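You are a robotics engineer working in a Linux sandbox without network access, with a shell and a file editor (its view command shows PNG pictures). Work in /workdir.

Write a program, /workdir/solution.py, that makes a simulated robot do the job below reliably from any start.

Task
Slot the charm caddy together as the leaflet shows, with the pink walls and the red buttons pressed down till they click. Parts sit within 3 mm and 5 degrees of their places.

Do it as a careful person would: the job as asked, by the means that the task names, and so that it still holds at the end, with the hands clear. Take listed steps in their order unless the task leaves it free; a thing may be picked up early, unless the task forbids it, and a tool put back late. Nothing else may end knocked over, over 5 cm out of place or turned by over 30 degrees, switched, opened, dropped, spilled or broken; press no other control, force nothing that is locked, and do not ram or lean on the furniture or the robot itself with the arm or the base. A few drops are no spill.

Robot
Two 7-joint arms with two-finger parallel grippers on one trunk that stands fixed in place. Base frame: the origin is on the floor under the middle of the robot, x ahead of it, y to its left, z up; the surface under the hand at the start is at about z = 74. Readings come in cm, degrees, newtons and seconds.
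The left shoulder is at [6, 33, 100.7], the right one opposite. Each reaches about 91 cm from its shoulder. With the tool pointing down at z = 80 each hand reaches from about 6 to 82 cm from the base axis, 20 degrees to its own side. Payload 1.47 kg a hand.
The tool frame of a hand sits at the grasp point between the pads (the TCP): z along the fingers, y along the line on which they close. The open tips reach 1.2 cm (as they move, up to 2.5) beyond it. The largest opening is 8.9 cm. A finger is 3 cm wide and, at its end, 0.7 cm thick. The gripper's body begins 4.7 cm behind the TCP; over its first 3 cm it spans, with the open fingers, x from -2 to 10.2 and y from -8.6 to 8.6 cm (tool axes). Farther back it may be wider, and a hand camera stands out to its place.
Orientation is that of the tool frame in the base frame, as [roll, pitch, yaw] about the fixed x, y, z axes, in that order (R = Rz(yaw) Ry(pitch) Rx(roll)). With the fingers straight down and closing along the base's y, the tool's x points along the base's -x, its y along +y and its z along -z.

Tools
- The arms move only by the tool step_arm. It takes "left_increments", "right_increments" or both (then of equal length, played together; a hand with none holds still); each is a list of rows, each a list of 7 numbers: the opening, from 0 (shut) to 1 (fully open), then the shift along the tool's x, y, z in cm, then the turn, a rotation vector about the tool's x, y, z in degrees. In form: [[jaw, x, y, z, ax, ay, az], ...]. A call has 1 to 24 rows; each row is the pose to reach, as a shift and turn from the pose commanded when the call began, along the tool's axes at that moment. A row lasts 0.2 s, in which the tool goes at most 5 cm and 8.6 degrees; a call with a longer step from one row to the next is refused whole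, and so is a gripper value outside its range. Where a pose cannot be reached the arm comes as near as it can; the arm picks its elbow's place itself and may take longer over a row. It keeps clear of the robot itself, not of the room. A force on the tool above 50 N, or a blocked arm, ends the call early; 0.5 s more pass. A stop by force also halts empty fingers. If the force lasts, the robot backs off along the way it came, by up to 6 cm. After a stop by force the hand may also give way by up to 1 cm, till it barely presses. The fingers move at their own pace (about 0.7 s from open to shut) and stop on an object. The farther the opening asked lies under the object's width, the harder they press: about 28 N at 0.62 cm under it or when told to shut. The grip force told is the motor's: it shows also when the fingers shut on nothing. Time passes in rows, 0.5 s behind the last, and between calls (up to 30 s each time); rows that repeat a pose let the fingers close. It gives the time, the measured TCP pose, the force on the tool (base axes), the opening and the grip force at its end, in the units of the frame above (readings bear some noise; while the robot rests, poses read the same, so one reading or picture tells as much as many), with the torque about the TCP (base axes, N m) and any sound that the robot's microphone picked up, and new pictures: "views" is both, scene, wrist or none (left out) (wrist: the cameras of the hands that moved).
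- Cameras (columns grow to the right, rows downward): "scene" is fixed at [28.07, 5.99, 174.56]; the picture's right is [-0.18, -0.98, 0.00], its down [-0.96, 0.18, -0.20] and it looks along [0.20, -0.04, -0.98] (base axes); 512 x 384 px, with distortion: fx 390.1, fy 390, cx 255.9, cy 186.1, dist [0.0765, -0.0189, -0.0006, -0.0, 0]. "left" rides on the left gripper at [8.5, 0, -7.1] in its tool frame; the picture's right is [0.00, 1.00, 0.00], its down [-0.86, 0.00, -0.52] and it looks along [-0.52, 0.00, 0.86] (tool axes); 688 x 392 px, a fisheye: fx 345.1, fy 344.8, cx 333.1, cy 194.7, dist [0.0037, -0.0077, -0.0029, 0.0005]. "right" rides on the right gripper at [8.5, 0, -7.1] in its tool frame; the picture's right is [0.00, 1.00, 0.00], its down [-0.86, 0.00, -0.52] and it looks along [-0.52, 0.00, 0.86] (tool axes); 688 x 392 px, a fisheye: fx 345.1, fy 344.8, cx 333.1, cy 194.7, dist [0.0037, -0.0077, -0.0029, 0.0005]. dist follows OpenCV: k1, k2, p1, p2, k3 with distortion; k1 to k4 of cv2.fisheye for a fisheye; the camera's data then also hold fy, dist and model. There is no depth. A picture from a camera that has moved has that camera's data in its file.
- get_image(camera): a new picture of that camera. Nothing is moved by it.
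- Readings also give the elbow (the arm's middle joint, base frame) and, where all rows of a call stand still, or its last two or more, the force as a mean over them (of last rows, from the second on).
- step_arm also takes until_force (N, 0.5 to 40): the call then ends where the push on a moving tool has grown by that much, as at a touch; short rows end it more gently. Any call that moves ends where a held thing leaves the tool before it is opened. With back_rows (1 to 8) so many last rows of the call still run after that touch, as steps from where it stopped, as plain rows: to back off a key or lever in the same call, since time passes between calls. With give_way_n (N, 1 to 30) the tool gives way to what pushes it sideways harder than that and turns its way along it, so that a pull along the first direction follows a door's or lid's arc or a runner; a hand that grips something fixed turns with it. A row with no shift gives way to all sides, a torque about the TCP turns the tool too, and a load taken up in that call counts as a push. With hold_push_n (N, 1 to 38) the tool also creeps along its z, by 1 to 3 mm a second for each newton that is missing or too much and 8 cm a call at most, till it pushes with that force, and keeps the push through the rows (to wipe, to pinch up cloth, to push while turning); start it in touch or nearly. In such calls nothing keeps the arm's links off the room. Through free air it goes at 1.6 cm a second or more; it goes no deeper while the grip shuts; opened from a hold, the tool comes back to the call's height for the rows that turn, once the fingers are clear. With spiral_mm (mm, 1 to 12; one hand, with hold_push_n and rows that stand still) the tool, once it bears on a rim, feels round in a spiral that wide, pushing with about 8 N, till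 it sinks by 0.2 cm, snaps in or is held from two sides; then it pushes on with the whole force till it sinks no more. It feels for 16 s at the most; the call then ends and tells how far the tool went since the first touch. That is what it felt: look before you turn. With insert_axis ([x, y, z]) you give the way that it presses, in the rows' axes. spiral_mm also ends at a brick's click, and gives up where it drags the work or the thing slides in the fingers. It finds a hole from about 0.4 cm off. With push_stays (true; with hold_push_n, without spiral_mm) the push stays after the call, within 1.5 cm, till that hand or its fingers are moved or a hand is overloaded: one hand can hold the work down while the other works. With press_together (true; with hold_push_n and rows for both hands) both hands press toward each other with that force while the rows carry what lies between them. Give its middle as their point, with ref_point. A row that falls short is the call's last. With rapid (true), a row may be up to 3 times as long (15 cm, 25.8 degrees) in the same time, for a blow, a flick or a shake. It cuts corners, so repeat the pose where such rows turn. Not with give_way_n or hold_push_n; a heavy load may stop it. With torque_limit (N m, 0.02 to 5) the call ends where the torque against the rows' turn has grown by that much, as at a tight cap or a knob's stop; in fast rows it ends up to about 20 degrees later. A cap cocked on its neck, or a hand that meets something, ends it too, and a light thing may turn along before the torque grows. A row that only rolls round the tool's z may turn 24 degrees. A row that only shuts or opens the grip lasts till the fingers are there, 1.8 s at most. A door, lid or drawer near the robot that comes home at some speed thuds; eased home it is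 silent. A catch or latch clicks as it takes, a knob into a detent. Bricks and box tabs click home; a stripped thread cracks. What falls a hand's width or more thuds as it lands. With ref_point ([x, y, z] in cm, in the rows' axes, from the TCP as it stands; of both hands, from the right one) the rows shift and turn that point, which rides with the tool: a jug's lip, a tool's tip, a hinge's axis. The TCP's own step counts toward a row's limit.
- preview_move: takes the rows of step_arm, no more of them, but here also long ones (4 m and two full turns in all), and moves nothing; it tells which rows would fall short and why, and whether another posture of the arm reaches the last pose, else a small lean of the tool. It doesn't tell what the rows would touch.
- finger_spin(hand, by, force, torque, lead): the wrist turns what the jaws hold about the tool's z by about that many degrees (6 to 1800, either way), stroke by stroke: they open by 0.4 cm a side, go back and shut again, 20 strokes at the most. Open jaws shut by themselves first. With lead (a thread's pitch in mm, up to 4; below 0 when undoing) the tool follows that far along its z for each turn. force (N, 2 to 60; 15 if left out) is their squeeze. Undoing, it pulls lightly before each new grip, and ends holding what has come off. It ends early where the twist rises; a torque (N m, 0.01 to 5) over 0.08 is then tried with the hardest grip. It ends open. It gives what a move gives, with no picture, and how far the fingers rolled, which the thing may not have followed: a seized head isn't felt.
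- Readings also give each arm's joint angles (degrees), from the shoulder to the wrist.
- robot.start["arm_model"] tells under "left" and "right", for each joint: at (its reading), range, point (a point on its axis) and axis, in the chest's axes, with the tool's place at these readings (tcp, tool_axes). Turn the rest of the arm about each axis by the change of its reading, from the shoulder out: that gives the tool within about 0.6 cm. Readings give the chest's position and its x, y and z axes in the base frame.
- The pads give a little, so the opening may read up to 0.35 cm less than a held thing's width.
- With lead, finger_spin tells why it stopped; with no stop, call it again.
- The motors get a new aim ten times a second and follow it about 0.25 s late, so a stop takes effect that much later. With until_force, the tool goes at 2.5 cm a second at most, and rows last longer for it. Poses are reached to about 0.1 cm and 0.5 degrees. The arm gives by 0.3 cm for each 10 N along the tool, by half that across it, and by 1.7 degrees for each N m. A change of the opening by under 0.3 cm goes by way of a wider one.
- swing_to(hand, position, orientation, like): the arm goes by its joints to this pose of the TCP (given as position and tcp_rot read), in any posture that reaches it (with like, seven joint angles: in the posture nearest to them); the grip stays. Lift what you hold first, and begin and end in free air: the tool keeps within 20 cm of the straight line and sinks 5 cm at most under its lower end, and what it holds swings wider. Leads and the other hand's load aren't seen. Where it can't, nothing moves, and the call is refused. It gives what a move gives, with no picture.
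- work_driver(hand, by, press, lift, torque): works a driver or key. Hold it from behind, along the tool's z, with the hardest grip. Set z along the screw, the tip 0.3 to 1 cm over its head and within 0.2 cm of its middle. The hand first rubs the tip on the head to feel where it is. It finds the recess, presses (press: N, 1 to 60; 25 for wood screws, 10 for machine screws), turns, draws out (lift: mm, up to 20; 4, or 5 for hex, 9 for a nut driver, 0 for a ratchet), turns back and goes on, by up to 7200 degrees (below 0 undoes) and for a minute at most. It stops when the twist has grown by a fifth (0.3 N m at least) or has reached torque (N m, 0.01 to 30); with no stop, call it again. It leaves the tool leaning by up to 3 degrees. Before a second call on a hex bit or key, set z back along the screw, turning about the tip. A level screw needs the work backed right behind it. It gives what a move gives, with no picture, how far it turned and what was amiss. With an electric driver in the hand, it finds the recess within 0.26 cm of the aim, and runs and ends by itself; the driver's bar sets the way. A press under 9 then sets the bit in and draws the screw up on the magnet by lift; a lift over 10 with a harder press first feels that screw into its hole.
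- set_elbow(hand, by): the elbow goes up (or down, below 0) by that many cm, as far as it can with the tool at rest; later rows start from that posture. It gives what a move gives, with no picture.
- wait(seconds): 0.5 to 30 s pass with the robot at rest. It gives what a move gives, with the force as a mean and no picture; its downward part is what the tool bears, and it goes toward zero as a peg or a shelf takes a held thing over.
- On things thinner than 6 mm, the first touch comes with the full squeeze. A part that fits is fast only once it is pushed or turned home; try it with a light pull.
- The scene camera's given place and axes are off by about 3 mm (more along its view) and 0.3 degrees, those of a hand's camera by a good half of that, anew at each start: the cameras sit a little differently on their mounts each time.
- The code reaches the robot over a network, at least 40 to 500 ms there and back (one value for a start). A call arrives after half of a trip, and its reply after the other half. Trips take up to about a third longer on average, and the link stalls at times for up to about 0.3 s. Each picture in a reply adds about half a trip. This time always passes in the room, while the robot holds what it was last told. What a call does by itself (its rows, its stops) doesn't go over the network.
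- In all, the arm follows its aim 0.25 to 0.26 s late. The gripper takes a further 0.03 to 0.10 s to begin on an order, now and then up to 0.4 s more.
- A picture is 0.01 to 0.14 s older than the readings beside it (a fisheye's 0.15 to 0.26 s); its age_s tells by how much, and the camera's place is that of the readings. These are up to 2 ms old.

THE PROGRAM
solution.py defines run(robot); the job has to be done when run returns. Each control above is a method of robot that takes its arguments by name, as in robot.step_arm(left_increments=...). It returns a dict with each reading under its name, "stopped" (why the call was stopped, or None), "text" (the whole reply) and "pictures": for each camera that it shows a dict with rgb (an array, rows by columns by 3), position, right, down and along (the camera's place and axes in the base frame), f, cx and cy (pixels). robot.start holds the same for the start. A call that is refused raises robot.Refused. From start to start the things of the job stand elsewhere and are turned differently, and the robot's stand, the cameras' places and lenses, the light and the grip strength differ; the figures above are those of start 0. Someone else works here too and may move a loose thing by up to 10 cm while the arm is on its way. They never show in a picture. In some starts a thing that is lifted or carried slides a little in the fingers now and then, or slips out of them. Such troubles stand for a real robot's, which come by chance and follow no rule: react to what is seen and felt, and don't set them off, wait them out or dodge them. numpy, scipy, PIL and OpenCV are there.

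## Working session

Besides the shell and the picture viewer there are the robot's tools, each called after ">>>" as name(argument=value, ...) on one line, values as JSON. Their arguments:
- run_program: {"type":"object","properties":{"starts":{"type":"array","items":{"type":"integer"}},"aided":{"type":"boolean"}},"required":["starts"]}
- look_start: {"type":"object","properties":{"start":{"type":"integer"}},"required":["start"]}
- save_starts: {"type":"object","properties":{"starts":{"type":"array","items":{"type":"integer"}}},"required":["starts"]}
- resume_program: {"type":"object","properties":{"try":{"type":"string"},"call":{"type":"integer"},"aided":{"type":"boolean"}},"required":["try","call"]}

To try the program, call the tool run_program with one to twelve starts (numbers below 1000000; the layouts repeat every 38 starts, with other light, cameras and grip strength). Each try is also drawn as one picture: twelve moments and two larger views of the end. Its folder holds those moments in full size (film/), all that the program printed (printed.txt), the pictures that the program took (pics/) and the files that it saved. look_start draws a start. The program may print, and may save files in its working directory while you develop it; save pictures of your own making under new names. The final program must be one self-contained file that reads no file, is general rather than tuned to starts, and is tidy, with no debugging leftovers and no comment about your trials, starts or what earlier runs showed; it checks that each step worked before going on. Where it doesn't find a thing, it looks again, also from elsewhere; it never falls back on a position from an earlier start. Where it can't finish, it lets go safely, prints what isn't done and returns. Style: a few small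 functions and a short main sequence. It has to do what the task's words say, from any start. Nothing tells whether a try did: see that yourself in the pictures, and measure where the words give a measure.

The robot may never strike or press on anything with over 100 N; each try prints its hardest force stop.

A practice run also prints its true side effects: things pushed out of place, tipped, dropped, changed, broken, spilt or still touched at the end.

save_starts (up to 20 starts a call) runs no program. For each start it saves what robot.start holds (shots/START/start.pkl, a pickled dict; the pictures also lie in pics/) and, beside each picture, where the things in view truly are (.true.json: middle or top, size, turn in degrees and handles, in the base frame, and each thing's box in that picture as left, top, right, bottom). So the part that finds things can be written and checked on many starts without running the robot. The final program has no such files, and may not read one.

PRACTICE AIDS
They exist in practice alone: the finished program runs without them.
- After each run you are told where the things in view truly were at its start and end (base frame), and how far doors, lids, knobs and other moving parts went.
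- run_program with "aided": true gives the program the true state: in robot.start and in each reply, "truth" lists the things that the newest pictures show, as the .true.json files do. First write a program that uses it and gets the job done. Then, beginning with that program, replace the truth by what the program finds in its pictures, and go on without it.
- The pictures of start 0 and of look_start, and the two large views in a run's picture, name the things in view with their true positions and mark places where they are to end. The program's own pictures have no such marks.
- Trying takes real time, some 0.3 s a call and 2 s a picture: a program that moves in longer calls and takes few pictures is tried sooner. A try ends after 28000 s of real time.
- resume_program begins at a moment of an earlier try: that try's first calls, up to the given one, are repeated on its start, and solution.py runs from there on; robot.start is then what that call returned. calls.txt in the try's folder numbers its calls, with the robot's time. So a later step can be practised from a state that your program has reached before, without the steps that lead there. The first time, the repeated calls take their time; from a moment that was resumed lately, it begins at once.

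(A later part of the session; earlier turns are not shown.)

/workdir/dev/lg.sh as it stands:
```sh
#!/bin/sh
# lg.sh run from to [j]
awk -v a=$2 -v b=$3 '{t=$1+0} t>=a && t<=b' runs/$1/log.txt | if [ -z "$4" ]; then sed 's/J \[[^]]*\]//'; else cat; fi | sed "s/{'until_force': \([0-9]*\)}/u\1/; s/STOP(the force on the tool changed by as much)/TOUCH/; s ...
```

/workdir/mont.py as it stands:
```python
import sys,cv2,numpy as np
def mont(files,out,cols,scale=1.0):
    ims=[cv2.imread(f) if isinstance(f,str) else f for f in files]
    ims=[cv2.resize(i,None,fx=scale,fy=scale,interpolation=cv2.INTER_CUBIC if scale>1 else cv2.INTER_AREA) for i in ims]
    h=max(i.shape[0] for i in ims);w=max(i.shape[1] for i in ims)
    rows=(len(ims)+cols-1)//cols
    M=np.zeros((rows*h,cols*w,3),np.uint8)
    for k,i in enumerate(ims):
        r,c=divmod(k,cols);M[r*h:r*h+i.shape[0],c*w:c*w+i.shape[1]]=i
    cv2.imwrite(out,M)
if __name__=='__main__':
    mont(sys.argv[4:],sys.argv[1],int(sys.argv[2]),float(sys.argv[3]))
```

```bash
cd /workdir && dev/lg.sh 029_start139 100 460 | cut -c1-220 | head -150
```

```text
 103.6 . r 19 [46.15 4.41 98. ] y9 e0.13/0.2 F [0.1, -1.0, -1.0] g8.89 
 103.6 pic 9 right 
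 107.3 . r 13 [47.18 3.44 87.02] y-71 e0.14/0.4 F [0.7, -0.4, 0.0] g8.89 
 107.3 pic 10 right 
 112.5 . r 21 [50.42 -0.33 86.99] y149 e0.10/0.1 F [-0.3, 0.2, 0.3] g8.89 
 112.5 pic 11 right 
 112.5 fit_mount agree 0.97
 112.5 < calibrate (array([ 0.06, -0.04, -0.22]), array([0.03, 0.08, 0.11]), 'ERR[floor [0.03 0.05 0. ] -0.4 tilt0]')
 112.5 > calibrate left
 117.8 . r 19 [ 31.77 -42.16 103.17] y93 e0.33/0.1 F [-0.1, 0.9, 0.0] g8.89 
 119.4 set_elbow right [-6.6, -42.0, -9.2, 141.2, -6.3, 80.4, 74.1] None
 123.9 . l 19 [58.64 0.4 91.35] y-140 e0.25/0.3 F [-0.1, -0.6, 0.9] g7.00 
 123.9 pic 12 left 
 129.2 . l 21 [60.72 4.55 91.27] y80 e0.06/0.3 F [-0.2, 0.6, -0.5] g7.00 
 129.2 pic 13 left 
 132.9 . l 13 [45.82 5.95 98.11] y0 e0.28/0.3 F [0.2, 0.6, -0.2] g7.00 
 132.9 pic 14 left 
 132.9 fit_mount agree 0.98
 132.9 < calibrate (array([ 0.08, -0.01, 0.29]), array([ 0.01, -0.05, -0.05]), 'ERR[floor [-0.06 -0.06 0. ] -0.3 tilt0]')
 132.9 > install long wall
 132.9 choose long wall left cost 0.1 lean 0 open 2.6 at [65.08 37.62 80.6 ] y72.0 in part [0. 0. 5.4] goal [57.48 3.78 79.5 ] y62.7
 132.9 > take_aim left long wall 
 137.3 . l 15 [60.57 38.8 89.52] y72 e0.44/0.5 F [-0.1, -0.4, -0.2] g2.57 
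 137.3 pic 15 left 
 137.3 sighting match 0.77 [69.84 36.1 75.2 ] y72.0 ERR[long wall [-0.02 0.06 0.05] -0.0 tilt0] ERR[long wall [-0.08 0.09 0.05] -0.0 tilt0]
 139.5 . l 5 [65.12 37.76 86.04] y72 e0.13/0.2 F [0.1, -0.7, 0.3] g2.57 
 141.2 . l 3 [65.08 37.65 84.51] y72 e0.09/0.4 F [0.2, -0.6, 0.0] g2.57 u4 
 141.2 pic 16 left 
 141.2 sighting match 0.90 [65.22 37.77 75.2 ] y72.1 ERR[long wall [0.07 0. 0.05] 0.1 tilt0]
 143.0 . l 3 [65.15 37.58 84.07] y72 e0.06/0.2 F [-0.5, 0.4, 0.7] g2.57 u4 
 143.0 < take_aim TrueERR[long wall [-0.07 0.02 0.05] 0.0 tilt0]
 145.1 . l 7 [65.1 37.65 81.65] y72 e0.08/0.2 F [-0.3, -0.7, -0.6] g2.57 u4 
 147.2 . l 7 [65.11 37.7 80.59] y72 e0.08/0.2 F [0.1, -0.9, -0.1] g2.57 u3 
 148.7 . l 2 [65.12 37.7 80.58] y72 e0.01/0.5 F [0.6, -0.5, 0.5] g0.57 
 150.7 . l 6 [65.17 37.72 83.69] y72 e0.12/0.1 F [0.5, -0.4, 0.2] g0.57 held ERR[long wall [-0.03 0.03 0.06] 0.4 tilt0]
 150.7 grip True
 150.7 > insert left 
 153.6 . l 11 [65.11 37.67 96.09] y72 e0.12/0.1 F [-0.4, -0.1, -0.6] g0.57 held ERR[long wall [-0.07 -0.02 0.06] 0.4 tilt0]
 157.1 . l 14 [57.23 3.94 95.99] y62 e0.35/0.4 F [0.6, -0.3, -0.7] g0.57 held ERR[long wall [ 0.01 0. -0.04] 0.4 tilt0]
 162.4 . l 7 [57.59 3.72 85.41] y62 e0.14/0.3 F [-0.3, -0.1, -0.3] g0.57 u4 held ERR[long wall [-0.03 0.01 -0.02] 0.4 tilt0]
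 162.4 lookout [ 66.03 -19.71 98. ] y110.0 facing 0.74 apart 25
 167.2 . r 20 [ 66.09 -19.54 97.85] y110 e0.23/0.3 F [-0.7, -1.1, 0.5] g8.89 held ERR[long wall [-0.01 0. -0. ] 0.4 tilt0]
 167.2 pic 17 right held ERR[long wall [-0.01 0. -0. ] 0.4 tilt0]
 167.2 sighting match 0.97 [53.97 5.6 74. ] y63.0 ERR[floor [-0.05 -0.11 0. ] -0.0 tilt0]
 167.2 pic 18 left held ERR[long wall [-0.01 0. -0. ] 0.4 tilt0]
 167.2 measure_grip same held ERR[long wall [-0.01 0. -0. ] 0.4 tilt0] ERR[floor [-0.05 -0.12 0. ] -0.6 tilt0]
 170.8 . l 4 [57.52 3.84 81.82] y63 e0.07/0.3 F [-0.3, 0.1, -0.9] g0.57 u4 held ERR[long wall [ 0. 0. -0.01] -0.3 tilt0]
 170.8 lookout [ 66.07 -19.75 98. ] y110.0 facing 0.74 apart 25
 170.8 pic 19 right held ERR[long wall [ 0. 0. -0.01] -0.3 tilt0]
 170.8 sighting match 0.88 [53.09 5.95 74. ] y69.0 ERR[floor [-0.05 0.85 0. ] 6.0 tilt0]
 170.8 pic 20 left held ERR[long wall [ 0. 0. -0.01] -0.3 tilt0]
 170.8 measure_grip SLID [ 0.38 -0.03 -0.09] [ 0. -0.99 0. ] held ERR[long wall [ 0.33 -0.03 -0.1 ] -0.3 tilt0] ERR[floor [0.02 0.78 0. ] 6.5 tilt0]
 173.6 . l 4 [56.92 4.28 81.06] y70 e0.15/0.2 F [0.2, 0.6, -0.7] g0.57 u4 held ERR[long wall [ 0.32 -0.03 -0.06] -0.5 tilt1]
 176.1 . l 19 [56.79 4.23 80.46] y70 e1.39/0.1 F [-0.7, -0.1, 0.3] g0.57 u4 TOUCH held ERR[long wall [ 0.27 -0.02 -0.06] -0.5 tilt1]
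 176.1 lower 0.89
 178.2 . l 11 [56.84 4.16 80.4 ] y70 e0.94/0.3 F [0.3, 0.7, 0.7] g0.57 u7 TOUCH held ERR[long wall [ 0.32 -0.06 -0.02] -0.4 tilt0]
 180.1 . l 6 [56.82 4.27 81.86] y70 e0.12/0.4 F [0.2, -0.1, 0.2] g0.57 held ERR[long wall [ 0.31 -0.03 -0.06] -0.4 tilt1]
 182.2 wait [-0.13, 0.11, -0.48] [0.16, -0.14, -0.02]
 183.5 . l 3 [56.82 4.27 81.85] y70 e0.01/0.0 F [-0.2, -0.2, -1.2] g0.57 held ERR[long wall [ 0.31 -0.03 -0.07] -0.4 tilt1]
 186.1 . l 4 [56.8 4.33 85.46] y70 e0.05/0.1 F [0.1, 0.2, -0.3] g0.57 u4 held ERR[long wall [ 0.27 -0.02 -0.06] -0.4 tilt1]
 186.1 lookout [ 65.48 -18.9 98. ] y110.0 facing 0.65 apart 25
 186.1 pic 21 right held ERR[long wall [ 0.27 -0.02 -0.16] -0.4 tilt1]
 186.1 sighting match 0.97 [53.83 5.67 74. ] y63.6 ERR[floor [-0.06 0.04 0. ] 0.6 tilt0]
 186.1 pic 22 left held ERR[long wall [ 0.27 -0.02 -0.16] -0.4 tilt1]
 186.1 measure_grip SLID [-0.29 0.05 -0.04] [-0. 0.58 -0. ] held ERR[long wall [ 0.01 0.03 -0.2 ] -0.4 tilt1] ERR[floor [-0.03 -0.07 0. ] -0.2 tilt0]
 189.9 . l 4 [57.48 3.84 81.82] y63 e0.11/0.2 F [-0.4, -0.3, -0.1] g0.57 u4 held ERR[long wall [ 0.04 0.05 -0.14] -0.4 tilt0]
 189.9 lookout [ 66.06 -19.68 98. ] y110.0 facing 0.73 apart 25
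 189.9 pic 23 right held ERR[long wall [ 0.04 0.05 -0.14] -0.4 tilt0]
 189.9 sighting match 0.89 [53.05 5.91 74. ] y69.2 ERR[floor [-0.1 0.87 0. ] 6.2 tilt0]
 189.9 pic 24 left held ERR[long wall [ 0.04 0.05 -0.14] -0.4 tilt0]
 189.9 measure_grip SLID [ 0.29 -0.08 0.04] [-0. -1.03 -0. ] held ERR[long wall [ 0.28 -0.03 -0.11] -0.4 tilt0] ERR[floor [-0.02 0.79 0. ] 6.6 tilt0]
 192.8 . l 4 [56.84 4.43 81.17] y70 e0.12/0.3 F [0.5, 0.5, -0.6] g0.57 u4 held ERR[long wall [ 0.25 -0.09 -0.06] -0.3 tilt1]
 195.8 . l 20 [56.84 4.39 80.42] y70 e1.34/0.3 F [0.6, 0.0, 0.7] g0.57 u4 TOUCH held ERR[long wall [ 0.31 -0.07 -0.11] -0.3 tilt1]
 195.8 lower 0.84
 197.6 . l 11 [56.81 4.38 80.38] y70 e0.96/0.1 F [-0.2, 0.3, 1.2] g0.57 u7 TOUCH held ERR[long wall [ 0.29 -0.04 -0.05] -0.2 tilt0]
 199.5 . l 6 [56.76 4.34 81.94] y70 e0.09/0.0 F [1.1, 0.0, -1.5] g0.57 held ERR[long wall [ 0.23 -0.01 -0.09] -0.2 tilt0]
 201.7 wait [0.1, -0.02, -0.38] [0.09, 0.02, -0.04]
 203.0 . l 3 [56.77 4.35 82.01] y70 e0.03/0.0 F [-0.5, -0.5, -0.6] g0.57 held ERR[long wall [ 0.25 -0.01 -0.12] -0.2 tilt0]
 204.5 . l 3 [56.84 4.61 81.03] y69 e0.06/0.4 F [-0.4, 0.5, -0.8] g0.57 u4 held ERR[long wall [ 0.31 -0.05 -0.1 ] 0.3 tilt1]
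 207.1 . l 19 [56.95 4.62 80.4 ] y69 e1.33/0.5 F [0.2, -1.1, 0.0] g0.57 u4 TOUCH held ERR[long wall [ 0.24 -0.12 -0.13] 0.3 tilt0]
 207.1 lower 0.82
 208.9 . l 11 [56.99 4.55 80.4 ] y69 e1.00/0.1 F [0.3, -0.7, -0.2] g0.57 u7 TOUCH held ERR[long wall [ 0.25 -0.05 -0.03] 0.4 tilt0]
 210.8 . l 6 [56.97 4.55 81.93] y69 e0.04/0.0 F [-0.7, 0.2, -0.8] g0.57 held ERR[long wall [ 0.24 -0.03 -0.1 ] 0.4 tilt0]
 213.0 wait [-0.02, 0.02, -0.49] [0.06, 0.14, -0.27]
 214.3 . l 3 [56.88 4.67 81.98] y69 e0.15/0.0 F [-1.2, 1.1, -0.1] g0.57 held ERR[long wall [ 0.27 -0.03 -0.05] 0.4 tilt0]
 215.8 . l 3 [56.68 4.14 81.09] y70 e0.07/0.4 F [-0.1, 0.3, -0.2] g0.57 u4 held ERR[long wall [ 0.22 -0.04 -0.14] 0.5 tilt1]
 218.3 . l 19 [56.72 4.24 80.4 ] y69 e1.32/0.4 F [0.9, 0.3, 0.4] g0.57 u4 TOUCH held ERR[long wall [ 0.24 -0.06 -0.13] 0.5 tilt1]
 218.3 lower 0.82
 220.2 . l 11 [56.66 4.12 80.38] y69 e0.99/0.4 F [0.1, 1.1, 1.1] g0.57 u7 TOUCH held ERR[long wall [ 0.25 -0.11 -0.15] 0.5 tilt0]
 222.1 . l 6 [56.73 4.16 81.83] y69 e0.09/0.0 F [-0.4, 0.3, -0.6] g0.57 held ERR[long wall [ 0.27 -0.07 -0.1 ] -0.5 tilt0]
 224.3 wait [0.04, -0.13, -0.63] [-0.02, -0.14, 0.04]
 225.6 . l 3 [56.75 4.16 81.92] y69 e0.02/0.0 F [-0.8, 0.3, -1.0] g0.57 held ERR[long wall [ 0.28 -0.09 -0.11] 0.5 tilt0]
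 227.0 . l 3 [56.52 4.49 81.08] y69 e0.07/0.2 F [0.0, -0.1, -1.0] g0.57 u4 held ERR[long wall [ 0.3 -0.05 -0.15] 0.5 tilt0]
 229.8 . l 19 [56.63 4.47 80.4 ] y70 e1.32/0.3 F [0.8, 0.8, 1.2] g0.57 u4 TOUCH held ERR[long wall [ 0.27 -0.06 -0.13] -0.2 tilt0]
 229.8 lower 0.82
 231.6 . l 11 [56.59 4.48 80.39] y70 e0.99/0.1 F [-1.0, -0.1, -0.4] g0.57 u7 TOUCH held ERR[long wall [ 0.27 -0.02 -0.14] -0.2 tilt0]
 233.5 . l 6 [56.56 4.5 81.89] y70 e0.04/0.0 F [-0.2, 0.8, -0.9] g0.57 held ERR[long wall [ 0.32 -0.08 -0.14] -0.2 tilt0]
 235.7 wait [0.07, 0.1, -0.46] [-0.17, 0.12, 0.1]
 237.0 . l 3 [56.57 4.48 81.96] y70 e0.03/0.1 F [-0.1, -0.3, 0.7] g0.57 held ERR[long wall [ 0.3 -0.09 -0.07] -0.1 tilt0]
 238.5 . l 3 [56.94 4.3 81.07] y69 e0.03/0.3 F [-0.6, 0.5, -0.4] g0.57 u4 held ERR[long wall [ 0.3 -0.07 -0.06] 0.4 tilt0]
 241.1 . l 19 [56.97 4.25 80.39] y69 e1.31/0.4 F [0.3, 0.7, -0.1] g0.57 u4 TOUCH held ERR[long wall [ 0.23 -0.03 -0.14] 0.3 tilt0]
 241.1 lower 0.81
 242.8 . l 11 [56.94 4.28 80.39] y69 e1.00/0.1 F [0.1, 0.1, 1.0] g0.57 u7 TOUCH held ERR[long wall [ 0.29 -0.08 -0.14] 0.4 tilt0]
 244.7 . l 6 [57.02 4.4 81.86] y69 e0.15/0.1 F [-0.4, 0.2, -0.2] g0.57 held ERR[long wall [ 0.29 -0.06 -0.07] 0.3 tilt0]
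 246.9 wait [0.05, 0.01, -0.6] [-0.17, -0.05, -0.07]
 248.2 . l 3 [56.97 4.4 81.95] y69 e0.04/0.0 F [0.3, 0.0, -1.0] g0.57 held ERR[long wall [ 0.28 -0.01 -0.08] 0.3 tilt0]
 250.7 . l 4 [56.8 4.42 85.47] y70 e0.04/0.3 F [-0.2, -0.5, 0.0] g0.57 u4 held ERR[long wall [ 0.22 -0.05 -0.06] -0.2 tilt0]
 250.7 lookout [ 65.45 -18.93 98. ] y110.0 facing 0.65 apart 25
 250.7 pic 25 right held ERR[long wall [ 0.22 -0.05 -0.06] -0.2 tilt0]
 250.7 sighting match 0.97 [53.92 5.62 74. ] y63.3 ERR[floor [-0.06 -0.06 0. ] 0.3 tilt0]
 250.7 pic 26 left held ERR[long wall [ 0.22 -0.05 -0.06] -0.2 tilt0]
 250.7 measure_grip same held ERR[long wall [ 0.22 -0.05 -0.06] -0.2 tilt0] ERR[floor [-0.01 -0.09 0. ] -0.3 tilt0]
 254.6 . l 4 [57.39 3.62 81.87] y63 e0.05/0.1 F [-0.4, 0.0, -0.1] g0.57 u4 held ERR[long wall [ 0.3 0. -0.06] -0.2 tilt0]
 254.6 lookout [ 66.08 -19.67 98. ] y110.0 facing 0.73 apart 25
 254.6 pic 27 right held ERR[long wall [ 0.21 -0.04 -0.16] -0.2 tilt0]
 254.6 sighting match 0.86 [53.05 5.95 74. ] y69.4 ERR[floor [-0.07 0.88 0. ] 6.4 tilt0]
 254.6 pic 28 left held ERR[long wall [ 0.3 0. -0.16] -0.2 tilt0]
 254.6 measure_grip same held ERR[long wall [ 0.3 0. -0.16] -0.2 tilt0] ERR[floor [0.01 0.85 0. ] 7.0 tilt0]
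 257.6 . l 3 [56.83 4.51 81.14] y70 e0.12/0.3 F [-0.4, 0.5, -0.5] g0.57 u4 held ERR[long wall [ 0.31 -0.07 -0.09] 0.0 tilt0]
 260.2 . l 20 [56.7 4.41 80.38] y70 e1.30/0.2 F [-0.2, 0.3, 0.4] g0.57 u4 TOUCH held ERR[long wall [ 0.21 -0.07 -0.05] 0.1 tilt0]
 260.2 lower 0.80
 262.1 . l 11 [56.78 4.34 80.39] y70 e1.02/0.1 F [-0.2, -0.3, -0.7] g0.57 u7 TOUCH held ERR[long wall [ 0.23 -0.04 -0.04] 0.0 tilt0]
 264.0 . l 6 [56.64 4.35 81.85] y70 e0.15/0.1 F [-0.4, -0.8, -1.2] g0.57 held ERR[long wall [ 0.26 -0.1 -0.08] 0.1 tilt0]
 266.2 wait [0.2, -0.02, -0.39] [0.01, 0.1, -0.01]
 267.5 . l 3 [56.65 4.37 81.96] y70 e0.04/0.0 F [-0.1, 0.1, -0.5] g0.57 held ERR[long wall [ 0.28 -0.1 -0.07] 0.1 tilt0]
 269.0 . l 3 [56.8 4.65 81.02] y70 e0.06/0.3 F [-0.3, 0.2, -0.1] g0.57 u4 held ERR[long wall [ 0.25 -0.04 -0.11] 0.1 tilt0]
 271.6 . l 19 [56.88 4.58 80.4 ] y70 e1.33/0.3 F [-0.8, 0.2, -0.3] g0.57 u4 TOUCH held ERR[long wall [ 0.31 -0.1 -0.13] 0.1 tilt0]
 271.6 lower 0.82
 273.5 . l 11 [56.86 4.61 80.4 ] y70 e1.00/0.1 F [-0.5, 0.0, 0.6] g0.57 u7 TOUCH held ERR[long wall [ 0.24 -0.1 -0.13] 0.1 tilt1]
 275.4 . l 6 [56.85 4.52 81.9 ] y70 e0.09/0.1 F [-0.3, -0.4, 0.2] g0.57 held ERR[long wall [ 0.24 -0.1 -0.13] 0.1 tilt0]
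 277.6 wait [0.11, 0.0, -0.67] [0.25, 0.03, -0.27]
 278.9 . l 3 [56.86 4.56 81.98] y70 e0.03/0.0 F [0.6, 0.6, -0.5] g0.57 held ERR[long wall [ 0.28 -0.09 -0.05] 0.1 tilt0]
 280.4 . l 3 [56.67 4.3 81.06] y70 e0.03/0.5 F [0.7, -0.1, -1.2] g0.57 u4 held ERR[long wall [ 0.28 -0.01 -0.07] -0.4 tilt0]
 283.0 . l 19 [56.7 4.28 80.38] y70 e1.30/0.2 F [-0.3, -0.6, -0.5] g0.57 u4 TOUCH held ERR[long wall [ 0.28 -0.05 -0.15] 0.1 tilt0]
 283.0 lower 0.80
 285.0 . l 11 [56.68 4.3 80.38] y70 e1.00/0.1 F [0.7, 0.2, 0.4] g0.57 u7 TOUCH held ERR[long wall [ 0.29 -0.02 -0.05] 0.1 tilt0]
 286.9 . l 6 [56.62 4.38 81.8 ] y70 e0.13/0.1 F [-0.6, -0.6, -0.7] g0.57 held ERR[long wall [ 0.28 -0.06 -0.13] 0.1 tilt0]
 289.1 wait [0.07, -0.04, -0.7] [0.08, -0.13, 0.07]
 290.4 . l 3 [56.68 4.3 81.85] y70 e0.11/0.0 F [1.0, -0.7, -0.7] g0.57 held ERR[long wall [ 0.19 -0.05 -0.08] 0.1 tilt0]
 291.9 . l 3 [56.53 4.59 81.13] y70 e0.08/0.3 F [-0.4, -0.5, 0.2] g0.57 u4 held ERR[long wall [ 0.3 -0.05 -0.1 ] 0.1 tilt0]
 294.4 . l 20 [56.54 4.54 80.39] y70 e1.31/0.3 F [0.3, 0.7, 1.2] g0.57 u4 TOUCH held ERR[long wall [ 0.26 -0.08 -0.14] 0.1 tilt0]
 294.4 lower 0.81
 296.4 . l 11 [56.59 4.49 80.39] y70 e1.00/0.0 F [-0.4, 0.4, 0.8] g0.57 u7 TOUCH held ERR[long wall [ 0.29 -0.02 -0.14] 0.1 tilt0]
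 298.2 . l 6 [56.44 4.44 81.9 ] y70 e0.16/0.0 F [-0.8, 0.2, -0.9] g0.57 held ERR[long wall [ 0.26 -0.08 -0.13] 0.1 tilt0]
 300.4 wait [-0.01, 0.16, -0.57] [0.22, 0.02, -0.05]
 301.7 . l 3 [56.43 4.44 81.89] y70 e0.09/0.0 F [-0.1, 0.2, -0.9] g0.57 held ERR[long wall [ 0.25 -0.07 -0.14] 0.1 tilt0]
 303.2 . l 3 [57.04 4.46 81.11] y70 e0.13/0.5 F [-0.5, -0.1, -0.3] g0.57 u4 held ERR[long wall [ 0.27 -0.09 -0.12] -0.4 tilt0]
 306.1 . l 20 [57.03 4.46 80.38] y70 e1.31/0.1 F [-0.9, -0.2, 0.5] g0.57 u4 TOUCH held ERR[long wall [ 0.27 -0.08 -0.15] -0.1 tilt0]
 306.1 lower 0.80
 308.2 . l 11 [57.03 4.44 80.38] y70 e1.00/0.1 F [-0.6, -0.2, 0.8] g0.57 u7 TOUCH held ERR[long wall [ 0.25 -0.08 -0.15] -0.1 tilt0]
```

```bash
cd /workdir && wc -l src/*.py && cat src/e_steps.py
```

```text
  224 src/a_geom.py
  352 src/b_vision.py
  167 src/c_arm.py
  311 src/d_plan.py
  610 src/e_steps.py
 1664 total


# ---------------------------------------------------------------- the workplace

class Cell:
    """The robot and what it knows of the kit; clicks counts the joints heard to snap and not to pop since."""

    def __init__(self, robot):
        self.robot, self.reply, self.clicks = robot, robot.start, 0
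        self.arms = [Arm(self, "left"), Arm(self, "right")]
        flat = pose(UP * TABLE)

        def racked(shape, y):
            return Part(shape, pose((0, y, TABLE + 1.2)), TABLE + 3)

        self.floor, self.long_rack = Part(FLOOR, flat), Part(LONG_RACK, flat)
        self.groups = [self.floor.group, grouped(racked(LONG_WALL, -2.5), racked(LONG_WALL, 2.5), self.long_rack),
                       grouped(racked(END_WALL, -5), racked(END_WALL, 5), racked(DIVIDER, 0), Part(END_RACK, flat)),
                       [Part(BAR, flat)], [Part(BUTTON, flat)], [Part(BUTTON, flat)]]
        self.parts = [part for group in self.groups for part in group]
        self.back, self.bench = None, None

    def call(self, control, **arguments):
        try:
            reply = getattr(self.robot, control)(**arguments)
        except self.robot.Refused as refusal:
            raise Trouble(f"the robot refused a move ({refusal})")
        self.reply = {**self.reply, **reply}
        heard = reply.get("heard") or ""
        self.clicks -= heard.count("pop")
        for arm in self.arms:
            arm.check_hold()
        self.clicks += heard.count("snap")

    def picture(self, camera):
        self.call("get_image", camera=camera)
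        return self.reply["pictures"][camera]

    def other(self, arm):
        return self.arms[arm is self.arms[0]]

    def standing(self, without=()):
        """The things on the table, not those in a hand."""
        return [part for part in self.parts if part not in without and all(arm.held is not part for arm in self.arms)]

    def carried(self):
        return [Part(arm.held.shape, arm.T @ arm.grip) for arm in self.arms if arm.held]

    def obstacles(self, without=()):
        return np.vstack([apply(part.T, part.shape.points[::3]) for part in self.standing(without)])

    def loose(self, shape=None):
        return [part for part in coloured(self.parts) if shape in (None, part.shape) and part not in self.floor.group]


def travel(cell, arm, goal):
    """Take the hand over everything in between, to goal or as far above it as is safe; False if it gets stuck."""
    start = arm.T
    obstacles = cell.obstacles()
    way = np.linspace(start[:2, 3], goal[:2, 3], 30)
    near = norm(obstacles[:, None, :2] - way).min(1) < 12
    top = max(TABLE + 8, obstacles[near, 2].max(initial=0)) + 1.5
    points = hand_points(0.0)
    if arm.held:
        slack = 2.0 * UP * arm.held.shape.standing
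        points = np.vstack([points, apply(arm.grip, arm.held.shape.corners - slack)])
    rises = [max(0, top - apply(T, points)[:, 2].min()) for T in (start, goal)]
    arrived = (rises[0] < 0.3 or arm.shift(UP * rises[0])) and arm.move(shifted(goal, UP * rises[1]), 3.0)
    arm.raise_elbow()
    return arrived


def park(cell, arm):
    """Take a hand out of the way; by its joints if it is stuck or its forearm has spun over."""
    place = [32, 42 * arm.side, 103]
    yaw = arm.bearing(place) + arm.side * np.clip(arm.wrist_turn(arm.T), 35, 325)
    stuck = norm(arm.T[:3, 3] - place) > 3 and not travel(cell, arm, tool(place, yaw))
    if stuck or (arm.spun_over and not arm.held):
        arm.shift(UP * max(0, 108 - arm.T[2, 3]), until_force=8)
        cell.call("swing_to", hand=arm.name, position=place, orientation=[180, 0, arm.bearing(place)],
                  like=[0, -40, 0, 140, 0, 80, 0])


def go_over(cell, arm, goal):
    """Bring a hand over a pose, with the other hand out of the way."""
    park(cell, cell.other(arm))
    if (arm.spun_over and not arm.held) or not travel(cell, arm, goal):
        park(cell, arm)
        if not travel(cell, arm, goal):
            raise Trouble("the hand does not get to its place")


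def come_down(cell, arm, goal):
    """Come down on a pose from straight above; False if the hand met something."""
    if norm(arm.T[:2, 3] - goal[:2, 3]) > 1.5 or norm(turn_of(inv(arm.T) @ goal)) > 12:
        go_over(cell, arm, goal)
    return arm.move(goal, until_force=4)


# ---------------------------------------------------------------- looking

def overviews(cell, forward):
    """Pictures of the whole work area from both hands and the scene camera."""
    views = []
    for arm in cell.arms:
        place = np.array([50 + forward, 15 * arm.side + 3, 108])
        arm.opening = arm.opening if arm.held else FULL_GAP
        go_over(cell, arm, tool(place, arm.bearing(place) + 22 * arm.side))
        views.append(arm.look())
    park(cell, arm)
    return views + [View(cell.picture("scene"))]


def survey(cell, groups):
    """Find the groups; what is not seen is looked for again from other places."""
    known = [part for part in cell.standing() if all(part not in group for group in groups)]
    for forward in (0, 12, -10):
        views = overviews(cell, forward)
        for group in list(groups):
            if find(group, views, known):
                groups = [other for other in groups if other is not group]
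                known += group
        if not groups:
            return
    raise Trouble(f"the {groups[0][0].shape.name} was not found")


def follow(cell, group, views, reaches):
    """Bring a group's pose up to date; False if the views don't show it near there."""
    trial, others = copies(group), cell.standing(group) + cell.carried()
    seen = fit(trial, views, reaches) and any((match(trial, view, others) or 0) > 0.55 for view in views)
    if seen:
        move_group(group, trial[0].T @ inv(group[0].T))
    return seen


def sighting(cell, arm, group, reaches=(14, 7, 3, 2)):
    """Look, and follow a group; returns the view, or None if it doesn't show the group."""
    view = arm.look()
    return view if follow(cell, group, [view], reaches) else None


def views_around(cell, arm, centre, stations):
    """Pictures of a place with the hand turned different ways; a station is a wrist turn and an offset."""
    views = []
    for wound, offset in stations if arm.wrist_turn(arm.T) < 180 else stations[::-1]:
        yaw = arm.bearing(centre) + arm.side * wound
        go_over(cell, arm, tool(apply(pose(centre, yaw), offset), yaw))
        views.append(arm.look())
    return views


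def locate(cell, part, near):
    """Find how a part lies near a place, from high up first, then from close by; measure its neighbours too."""
    others = cell.standing([part])

    def circle(centre, offset):
        arm = cell.arms[int(centre[1] < 0)]
        arm.opening = FULL_GAP
        return views_around(cell, arm, centre, [(wound, offset) for wound in (60, 180, 300)])

    for elsewhere in ([], [(58, 22), (58, -22)]):
        if elsewhere:
            views = overviews(cell, 0) + overviews(cell, 12)
        else:
            views = circle(np.append(near[:2], TABLE), (-8, 0, 24))
        if find_fallen(part, views, others, [near, *elsewhere]):
            close = circle(part.middle, (-4, 0, 11))
            if find_fallen(part, close + views[:3], others, [part.middle]):
                break
    else:
        raise Trouble(f"the {part.shape.name} that fell was not found")
    if part.shape is BUTTON:
        read_attitude(part, close)
    part.T = shifted(part.T, UP * max(0, TABLE - apply(part.T, part.shape.corners)[:, 2].min()))
    for other in coloured(others):
        if other is other.group[0] and not other.doubtful and norm(other.place - part.middle) < 18:
            follow(cell, other.group, [view.ignoring([part]) for view in close], (14, 7, 3, 2))
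    part.doubtful = False


def refind(cell, arm, group):
    """Find a group that is no longer where it was."""
    if group[0].handled:
        locate(cell, group[0], group[0].middle)
    elif group[0].shape is BUTTON or not find(group, [arm.look(), View(cell.picture("scene"))], cell.standing(group)):
        survey(cell, [group])


def watch(cell, arm, part, grasp):
    """Measure a part's group from above and beside a grasp, so that no plate is edge-on; None if it has moved."""
    T = part.T @ grasp
    aside = 5 * T[:3, 1] * np.sign(T[:3, 1] @ (arm.shoulder - T[:3, 3]))
    go_over(cell, arm, tool(T[:3, 3] + aside + UP * 9, yaw_of(T), max(0, lean_of(T))))
    view = sighting(cell, arm, part.group)
    if view is None:
        refind(cell, arm, part.group)
    return view if norm((part.T @ grasp - T)[:3, 3]) < 2 else None


def watch_floor(cell, arm, seat):
    """Measure the floor and what is on it from the side of a seat, with an arm that holds nothing."""
    arm.opening, tried = FULL_GAP, []
    for _ in range(4):
        tried.append(lookout(cell, arm, cell.floor.T @ seat, tried))
        if norm((tried[-1] - arm.T)[:3, 3]) > 6:
            travel(cell, arm, tried[-1])
        view = sighting(cell, arm, cell.floor.group)
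        if view:
            return view
        refind(cell, arm, cell.floor.group)
    raise Trouble("the floor is not seen clearly")


def measure_grip(cell, arm, side, own):
    """Correct the held part's pose in the hand if a side view and the hand's own show that it has slid."""
    shape, seen, others = arm.held.shape, copies(cell.floor.group), cell.standing()
    fit(seen, [side], (4, 2))
    side.camera = cell.floor.T @ inv(seen[0].T) @ side.camera
    side, own = [view.ignoring(coloured(others, shape.colour)) for view in (side, own)]
    expected = arm.T @ arm.grip

    def merit(slide):
        return (match([Part(shape, expected @ pose(slide))], side, others) or 0) + 0.04 * (not any(slide))

    slides = product(range(-8, 9), [0], range(-3, 2) if shape.standing else [0])
    held = Part(shape, expected @ pose((0, 0, 0) if merit((0, 0, 0)) > 0.9 else max(slides, key=merit)))
    fit([held], [side], (14, 7, 3), (1, 0, 1, 0, 5, 0))
    if fit([held], [side, own], (6, 3, 2), (1, 0.1, 1, 0, 5, 0)) > 50:
        slid = inv(expected) @ held.T
        if norm(slid[:3, 3]) > 0.25 or norm(turn_of(slid)) > 1:
            arm.grip = arm.grip @ slid


def calibrate(cell, arm):
    """Learn how a hand's camera really sits, from views of the floor with the hand turned different ways."""
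    for _ in range(3):
        views = views_around(cell, arm, cell.floor.place, [(30, (-8, 0, 24)), (110, (0, -7, 13)), (250, (0, 7, 13))])
        mount, agreement = fit_mount(cell.floor.group, views)
        if agreement > 0.6 and all((match(cell.floor.group, view) or 1) > 0.6 for view in views):
            arm.mount = mount
            return
        refind(cell, arm, cell.floor.group)
    raise Trouble("the camera's views of the floor disagree")


# ---------------------------------------------------------------- sliding things closer

def slide(cell, part, plan, press):
    """Slide a thing over the table with the fingertips, pressing on it or hooked behind it."""
    arm, grasp = plan.arm, plan.grasp.T
    arm.opening = plan.grasp.opening
    if coloured(part.group) and not part.handled and not watch(cell, arm, part, grasp):
        return
    come_down(cell, arm, shifted(part.T @ grasp, UP * 1.0))
    touched = not arm.shift(-UP * (1.8 if press else 1.0), 0.3, until_force=3)
    if press and touched:
        arm.shift(-UP * 0.35)
    if press == touched:
        start = arm.T
        arm.move(shifted(plan.goal @ inv(part.T) @ start, -UP * 0.35 * press), 0.6, until_force=15)
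        step = arm.T @ inv(start)
        move_group(part.group, pose(step[:3, 3] * [1, 1, 0], yaw_of(step)))
    arm.shift(UP * 7)
    if coloured(part.group) and not part.handled and not sighting(cell, arm, part.group, (25, 12, 5, 2)):
        refind(cell, arm, part.group)


def plan_slide(cell, part, points, yaws, goal):
    return choose(cell, part, touches(part, apply(part.T, points), yaws, LEANS, 7.0), [goal])


def bring_floor(cell):
    """Slide the floor to where both hands can work on it."""
    for _ in range(3):
        goal = floor_goal(cell)
        if np.allclose(goal, cell.floor.T):
            return
        plan = plan_slide(cell, cell.floor, [(0, 0, 1), (3, 0, 1), (-3, 0, 1)], range(0, 360, 45), goal)
        slide(cell, cell.floor, plan, press=True)


def bring_rack(cell):
    """Draw the long walls' rack closer if a wall is out of reach."""
    rack, arm = cell.long_rack, cell.arms[0]
    for _ in range(3):
        far = np.sign(rack.T[:3, 1] @ (rack.place - arm.shoulder))
        inward = -far * rack.T[:3, 1]
        wall = max(coloured(rack.group), key=lambda part: -inward @ part.place)
        needs = [min(arm.stretch(shifted(wall.T @ grasp.T, inward * way + UP * 3))
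                     for grasp in grasps(LONG_WALL) if grasp.cost < 0.75) for way in range(15)]
        if needs[0] < 63.2:
            return
        way = np.argmax(np.array(needs) < 62.2) + 0.5
        behind = apply(inv(rack.T), wall.place)[1] + far * 3.4
        plan = plan_slide(cell, rack, [(0, behind, 4.8)], (90, 270), shifted(rack.T, inward * (way + 1.2)))
        slide(cell, rack, plan, press=False)


def return_rack(cell, home):
    rack = cell.long_rack
    if norm(rack.place - home[:3, 3]) > 2.5:
        slide(cell, rack, plan_slide(cell, rack, [(0, -2.5, 3), (0, 2.5, 3)], (90, 270), home), press=True)


# ---------------------------------------------------------------- picking up and setting down

def take_aim(cell, arm, part, grasp):
    """Bring the open fingers just over a part and measure it; False if it has been moved meanwhile."""
    views = [watch(cell, arm, part, grasp)]
    if views[0] is None:
        return False
    fit([part], views, (8, 4, 2), (2, 0.3, 0, 0, 0, 2))
    if not come_down(cell, arm, raised(part.T @ grasp, 4)):
        return False
    if lean_of(grasp) > -12:
        planned = part.place
        views.append(sighting(cell, arm, [part]))
        if views[1] is None or norm(part.place - planned) > 0.7:
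            return False
        fit([part], views, (3, 2))
    return arm.move(raised(part.T @ grasp, 3.5), until_force=4)


def close_on(arm, part, grasp):
    """Shut the fingers; False, with the fingers open again, if the part is not between them."""
    arm.set_opening(0.0)
    if abs(arm.read("finger_gap") - grasp.width) > 0.25 + 0.06 * grasp.width:
        arm.set_opening(grasp.opening)
        return False
    arm.held, arm.grip, arm.width = part, inv(grasp.T), arm.read("finger_gap")
    arm.grip[[0, 2], 3] = apply(inv(arm.T), part.place)[[0, 2]]
    part.join([])
    part.handled, part.doubtful, part.failures = True, True, []
    return True


def grip(arm, part, grasp):
    """Lower the fingers round a part, shut them and lift it a little; False if that fails."""
    T = part.T @ grasp.T
    if not (arm.move(raised(T, 1), 0.6, until_force=4) and arm.move(raised(T, -grasp.deeper), 0.25, until_force=3)):
        arm.draw_back(0.1 + tip_length(grasp.width) - tip_length(grasp.opening))
    held = arm.T[2, 3] < T[2, 3] + 0.35 and close_on(arm, part, grasp)
    arm.draw_back(3, 0.8)
    return held


def pick(cell, part, plan):
    """Pick a part up as planned; False if that fails."""
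    arm, planned = plan.arm, part.T @ plan.grasp.T
    arm.opening = plan.grasp.opening
    ready = come_down(cell, arm, raised(planned, 3.5)) if part.handled else take_aim(cell, arm, part, plan.grasp.T)
    if not (ready and grip(arm, part, plan.grasp)):
        part.failures.append((arm, planned))
        part.doubtful = part.handled
    return arm.held is part


def lower(arm, place, entry):
    """Lower the held part into a place, creeping where it enters and lands; returns how high over it it stops."""
    goal = place @ inv(arm.grip)
    stages = [(entry + 0.6, 2.5), (entry - 0.5, CREEP), (0.7, 0.4)] if entry > 2 else [(entry + 0.6, 2.5)]
    for height, step in stages + [(-0.5, CREEP)]:
        if not arm.move(shifted(goal, UP * height), step, until_force=4):
            break
    return arm.T[2, 3] - goal[2, 3]


def release(arm):
    arm.held = None
    arm.set_opening(min(FULL_GAP, arm.width + 1.8))
    arm.shift(UP * 6)


def set_down(cell, arm, attitude):
    """Put the held part on a free patch of the table."""
    part, place = arm.held, free_place(cell, arm, attitude)
    come_down(cell, arm, shifted(place @ inv(arm.grip), UP * 4))
    lower(arm, place, 1.0)
    part.T, part.above = place, 0.0
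    release(arm)


# ---------------------------------------------------------------- after a fall

def hand_over(cell, giver):
    """Pass a wall that is held by its edges to the other hand, which takes it by its faces; False if that fails."""
    taker, wall = cell.other(giver), giver.held
    T, grasp = meeting(cell, giver)
    go_over(cell, giver, T @ inv(giver.grip))
    taker.opening = grasp.opening
    for _ in range(2):
        wall.T = giver.T @ giver.grip
        if not travel(cell, taker, wall.T @ grasp.T @ pose((0, 0, -11))):
            break
        fit([wall], [giver.look(), taker.look()], (20, 10, 5, 2), (1, 1, 1, 8, 8, 8))
        giver.grip, T = inv(giver.T) @ wall.T, wall.T @ grasp.T
        if taker.move(T @ pose((0, 0, -5))) and taker.move(T, 0.8, until_force=4) and close_on(taker, wall, grasp):
            giver.held = None
            giver.set_opening(giver.width + 2)
            giver.move(giver.T @ pose((0, 0, -7)))
            return True
        taker.move(taker.T @ pose((0, 0, -8)))
    return False


def set_right(cell, arm):
    """Stand a lying wall that a hand has picked up, or give a tipped button a quarter turn toward upright."""
    normal = arm.grip[:3, 1]
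    if arm.held.shape is BUTTON:
        set_down(cell, arm, tool((0, 0, 0), 0, sum(STEEPEST) - lean_of(arm.T)) @ arm.grip)
    elif abs(normal[1]) < 0.25 and hand_over(cell, arm):
        set_down(cell, cell.other(arm), pose())
    else:
        set_down(cell, arm, tool((0, 0, 0), 0, np.degrees(np.arctan(-normal[0] / normal[2]))) @ arm.grip)


def topple(cell, bar):
    """Push a bar that stands on its edge over, from the side that has more room; False if neither has."""
    plans = []
    for way in (bar.T[:3, 2] * [1, 1, 0], bar.T[:3, 2] * [-1, -1, 0]):
        behind = touches(bar, [bar.middle + UP * 0.5 - 2.6 * way], range(0, 360, 45), LEANS[:5], 0.0)
        plans.append(choose(cell, bar, behind, [shifted(bar.T, 3.6 * way)]))
    plan = min(plans, key=lambda plan: plan.cost)
    if plan.cost < HOPELESS:
        slide(cell, bar, plan, press=False)
        bar.doubtful = True
    return plan.cost < HOPELESS


def make_room(cell, part):
    """Set aside what keeps the hands from a part, or draw the part out; False if neither can be done."""
    in_the_way = neighbour_in_the_way(cell, part)
    if in_the_way:
        if pick(cell, *in_the_way):
            set_down(cell, in_the_way[1].arm, pose())
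    else:
        plan = plan_drag(cell, part)
        if plan.cost > HOPELESS:
            return False
        part.handled = True
        slide(cell, part, plan, press=True)
    part.doubtful, part.failures = part.handled, []
    return True


# ---------------------------------------------------------------- assembling

GENTLE, FIRM, HARD = 7, 12, 18


def hover(cell, arm, seat):
    """Hold a part just over its seat, with the floor and the grip measured; False if that failed."""
    floor, other = cell.floor, cell.other(arm)
    for height in (KINDS[arm.held.shape].entry + 5, KINDS[arm.held.shape].entry + 1.4):
        planned = floor.place
        free = come_down(cell, arm, shifted(floor.T @ seat @ inv(arm.grip), UP * height))
        side = watch_floor(cell, other, seat)
        if not free or norm(floor.place - planned) > 1.2:
            return False
        own = arm.look()
        fit(floor.group, [side, own], (4, 2))
        if arm.held.shape is not BUTTON:
            measure_grip(cell, arm, side, own)
    return True


def sink(cell, arm, place):
    """Lower the held part into a place, and push one that clicks until it does; returns how high it stays."""
    kind, clicks = KINDS[arm.held.shape], cell.clicks
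    height = lower(arm, place, kind.entry)
    for force, depth in ((GENTLE, 0), (FIRM, 0.2)):
        if kind.clicks and cell.clicks <= clicks and height < kind.entry - depth:
            arm.shift(-UP, CREEP, until_force=force)
    return 0.0 if kind.clicks and cell.clicks > clicks else height


def insert(cell, arm, seat):
    """Put the held part into its seat, feeling around it if need be; returns how high it stays, None if it isn't in."""
    entry = KINDS[arm.held.shape].entry
    for reach in (0, 0.2, 0.2, 0.35, 0.2):
        if not hover(cell, arm, seat):
            arm.shift(UP * 4.5, 0.8)
            continue
        for nudge in dict.fromkeys([(0, 0), (reach, 0), (-reach, 0), (0, reach), (0, -reach)]):
            height = sink(cell, arm, cell.floor.T @ seat @ pose((*nudge, 0)))
            if height < min(1.2, entry - 0.3):
                return height
            arm.shift(UP * 1.5, 0.5)
            if arm.load() > 1.7:
                arm.shift(-UP * 1.5, CREEP, until_force=4)
                return height
            arm.shift(UP * max(0, entry - height), 0.8)
    return None


def press(cell, part, force):
    """Press a part down with the shut fingertips; returns the arm, and how high the part stays over its seat."""
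    top = part.shape.height + BUTTON_DOME * (part.shape is BUTTON)
    spots = apply(part.T, [(x, 0, top) for x in ((-3.6, 3.6) if part.shape is LONG_WALL else (0,))])
    _, arm, grasp, _ = choose(cell, part, touches(part, spots, range(0, 360, 90), LEANS[:7], 0.0), [part.T])
    arm.opening, T = 0.0, part.T @ grasp.T
    if come_down(cell, arm, shifted(T, UP * (min(2, KINDS[part.shape].entry) + 0.6))):
        arm.move(shifted(T, -UP * 1.5), CREEP, until_force=4)
    arm.shift(-UP * 1.5, CREEP, until_force=force)
    height = arm.T[2, 3] - T[2, 3]
    arm.shift(UP * 5)
    return arm, height


def confirm(cell, arm, part, height):
    """Make sure, by feel and sight, that a part just let go sits in its seat; press it down if need be."""
    for force in (GENTLE, FIRM, HARD):
        if height > 0.25:
            arm, height = press(cell, part, force)
    seat = inv(cell.floor.T) @ part.T
    if -0.6 < height < 0.35:
        if (match([part], watch_floor(cell, cell.other(arm), seat), cell.standing([part])) or 0) > 0.55:
            return True
    part.join([])
    locate(cell, part, part.middle)
    if norm(part.middle - apply(cell.floor.T @ seat, part.shape.middle)) < 0.35:
        part.T = cell.floor.T @ seat
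        part.join(cell.floor.group)
    return part in cell.floor.group


def click_home(cell):
    """Press the parts that click, the latest first, while one has not clicked or has popped out; False if in vain."""
    parts = [part for part in cell.floor.group[:0:-1] if KINDS[part.shape].clicks]
    for force, part in product((GENTLE, FIRM, GENTLE), parts):
        if cell.clicks < len(parts):
            press(cell, part, force)
    clicked, cell.clicks = cell.clicks >= len(parts), len(parts)
    return clicked


def fit_part(cell, arm, seat):
    """Take the held part to its seat (in the floor's frame); False if it isn't there in the end."""
    part, floor = arm.held, cell.floor
    height = insert(cell, arm, seat)
    if height is None:
        set_down(cell, arm, pose())
        return False
    release(arm)
    part.T, part.above, part.doubtful = floor.T @ seat, 0.0, False
    part.join(floor.group)
    return confirm(cell, arm, part, height)


def attempt(cell, shape):
    """Take one step toward fitting a part of some kind; True once it is in its seat."""
    for part in cell.loose():
        if part.doubtful:
            locate(cell, part, part.middle)
    part = min(cell.loose(shape), key=lambda p: (not p.handled, p.upright, norm(p.place - cell.floor.place)))
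    if shape is BAR and abs(part.T[2, 1]) > 0.7 and topple(cell, part):
        return False
    plan = plan_pick(cell, part)
    if plan.cost > HOPELESS and len(part.group) == 1 and make_room(cell, part):
        return False
    seat = None if plan.goal is None else inv(cell.floor.T) @ plan.goal
    if not pick(cell, part, plan):
        return False
    return set_right(cell, plan.arm) if seat is None else fit_part(cell, plan.arm, seat)


def install(cell, shape):
    for _ in range(24):
        try:
            if attempt(cell, shape):
                return
        except Dropped as drop:
            release(drop.arm)
    raise Trouble(f"the {shape.name} could not be fitted")


def assemble(cell):
    survey(cell, cell.groups)
    cell.back = cell.obstacles()[:, 0].max() + 3
    cell.bench = cv2.convexHull(cell.obstacles()[:, :2].astype(np.float32))
    rack_home = cell.long_rack.T
    bring_rack(cell)
    drawn = cell.long_rack.T @ inv(rack_home)
    bring_floor(cell)
    for arm in cell.arms[::-1]:
        calibrate(cell, arm)
    clicked = True
    for shape, kind in KINDS.items():
        for _ in kind.seats:
            install(cell, shape)
            clicked &= click_home(cell)
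        if shape is LONG_WALL:
            return_rack(cell, inv(drawn) @ cell.long_rack.T)
    if not clicked:
        raise Trouble("a wall or a button was not heard to click")


def run(robot):
    cell = Cell(robot)
    try:
        assemble(cell)
    except Trouble as trouble:
        left_over = [part.shape.name for shape in KINDS for part in cell.loose(shape)]
        print(f"Not finished: {trouble}. Still to be fitted: {', '.join(left_over) or 'nothing else'}.")
    for arm in sorted(cell.arms, key=lambda arm: arm.held is None):
        with suppress(Trouble):
            if arm.held:
                set_down(cell, arm, pose(yaw=-yaw_of(arm.T)) @ arm.T @ arm.grip)
            park(cell, arm)
```

```bash
cd /workdir && cat dev/sh.py && python3 dev/sh.py runs/029_start139 2 1.0 17,19,21,23
```

```text
import sys,pickle,cv2,numpy as np
sys.path.insert(0,'/workdir')
from mont import mont
S=pickle.load(open(sys.argv[1]+'/shots.pkl','rb'))
idx=[int(i) for i in sys.argv[4].split(',')]
ims=[S[i]['pic']['rgb'][:,:,::-1].copy() for i in idx]
if len(sys.argv)>5: ims=[cv2.rotate(i,cv2.ROTATE_180) for i in ims]
mont(ims,'/workdir/v/a.png',int(sys.argv[2]),float(sys.argv[3]))
```

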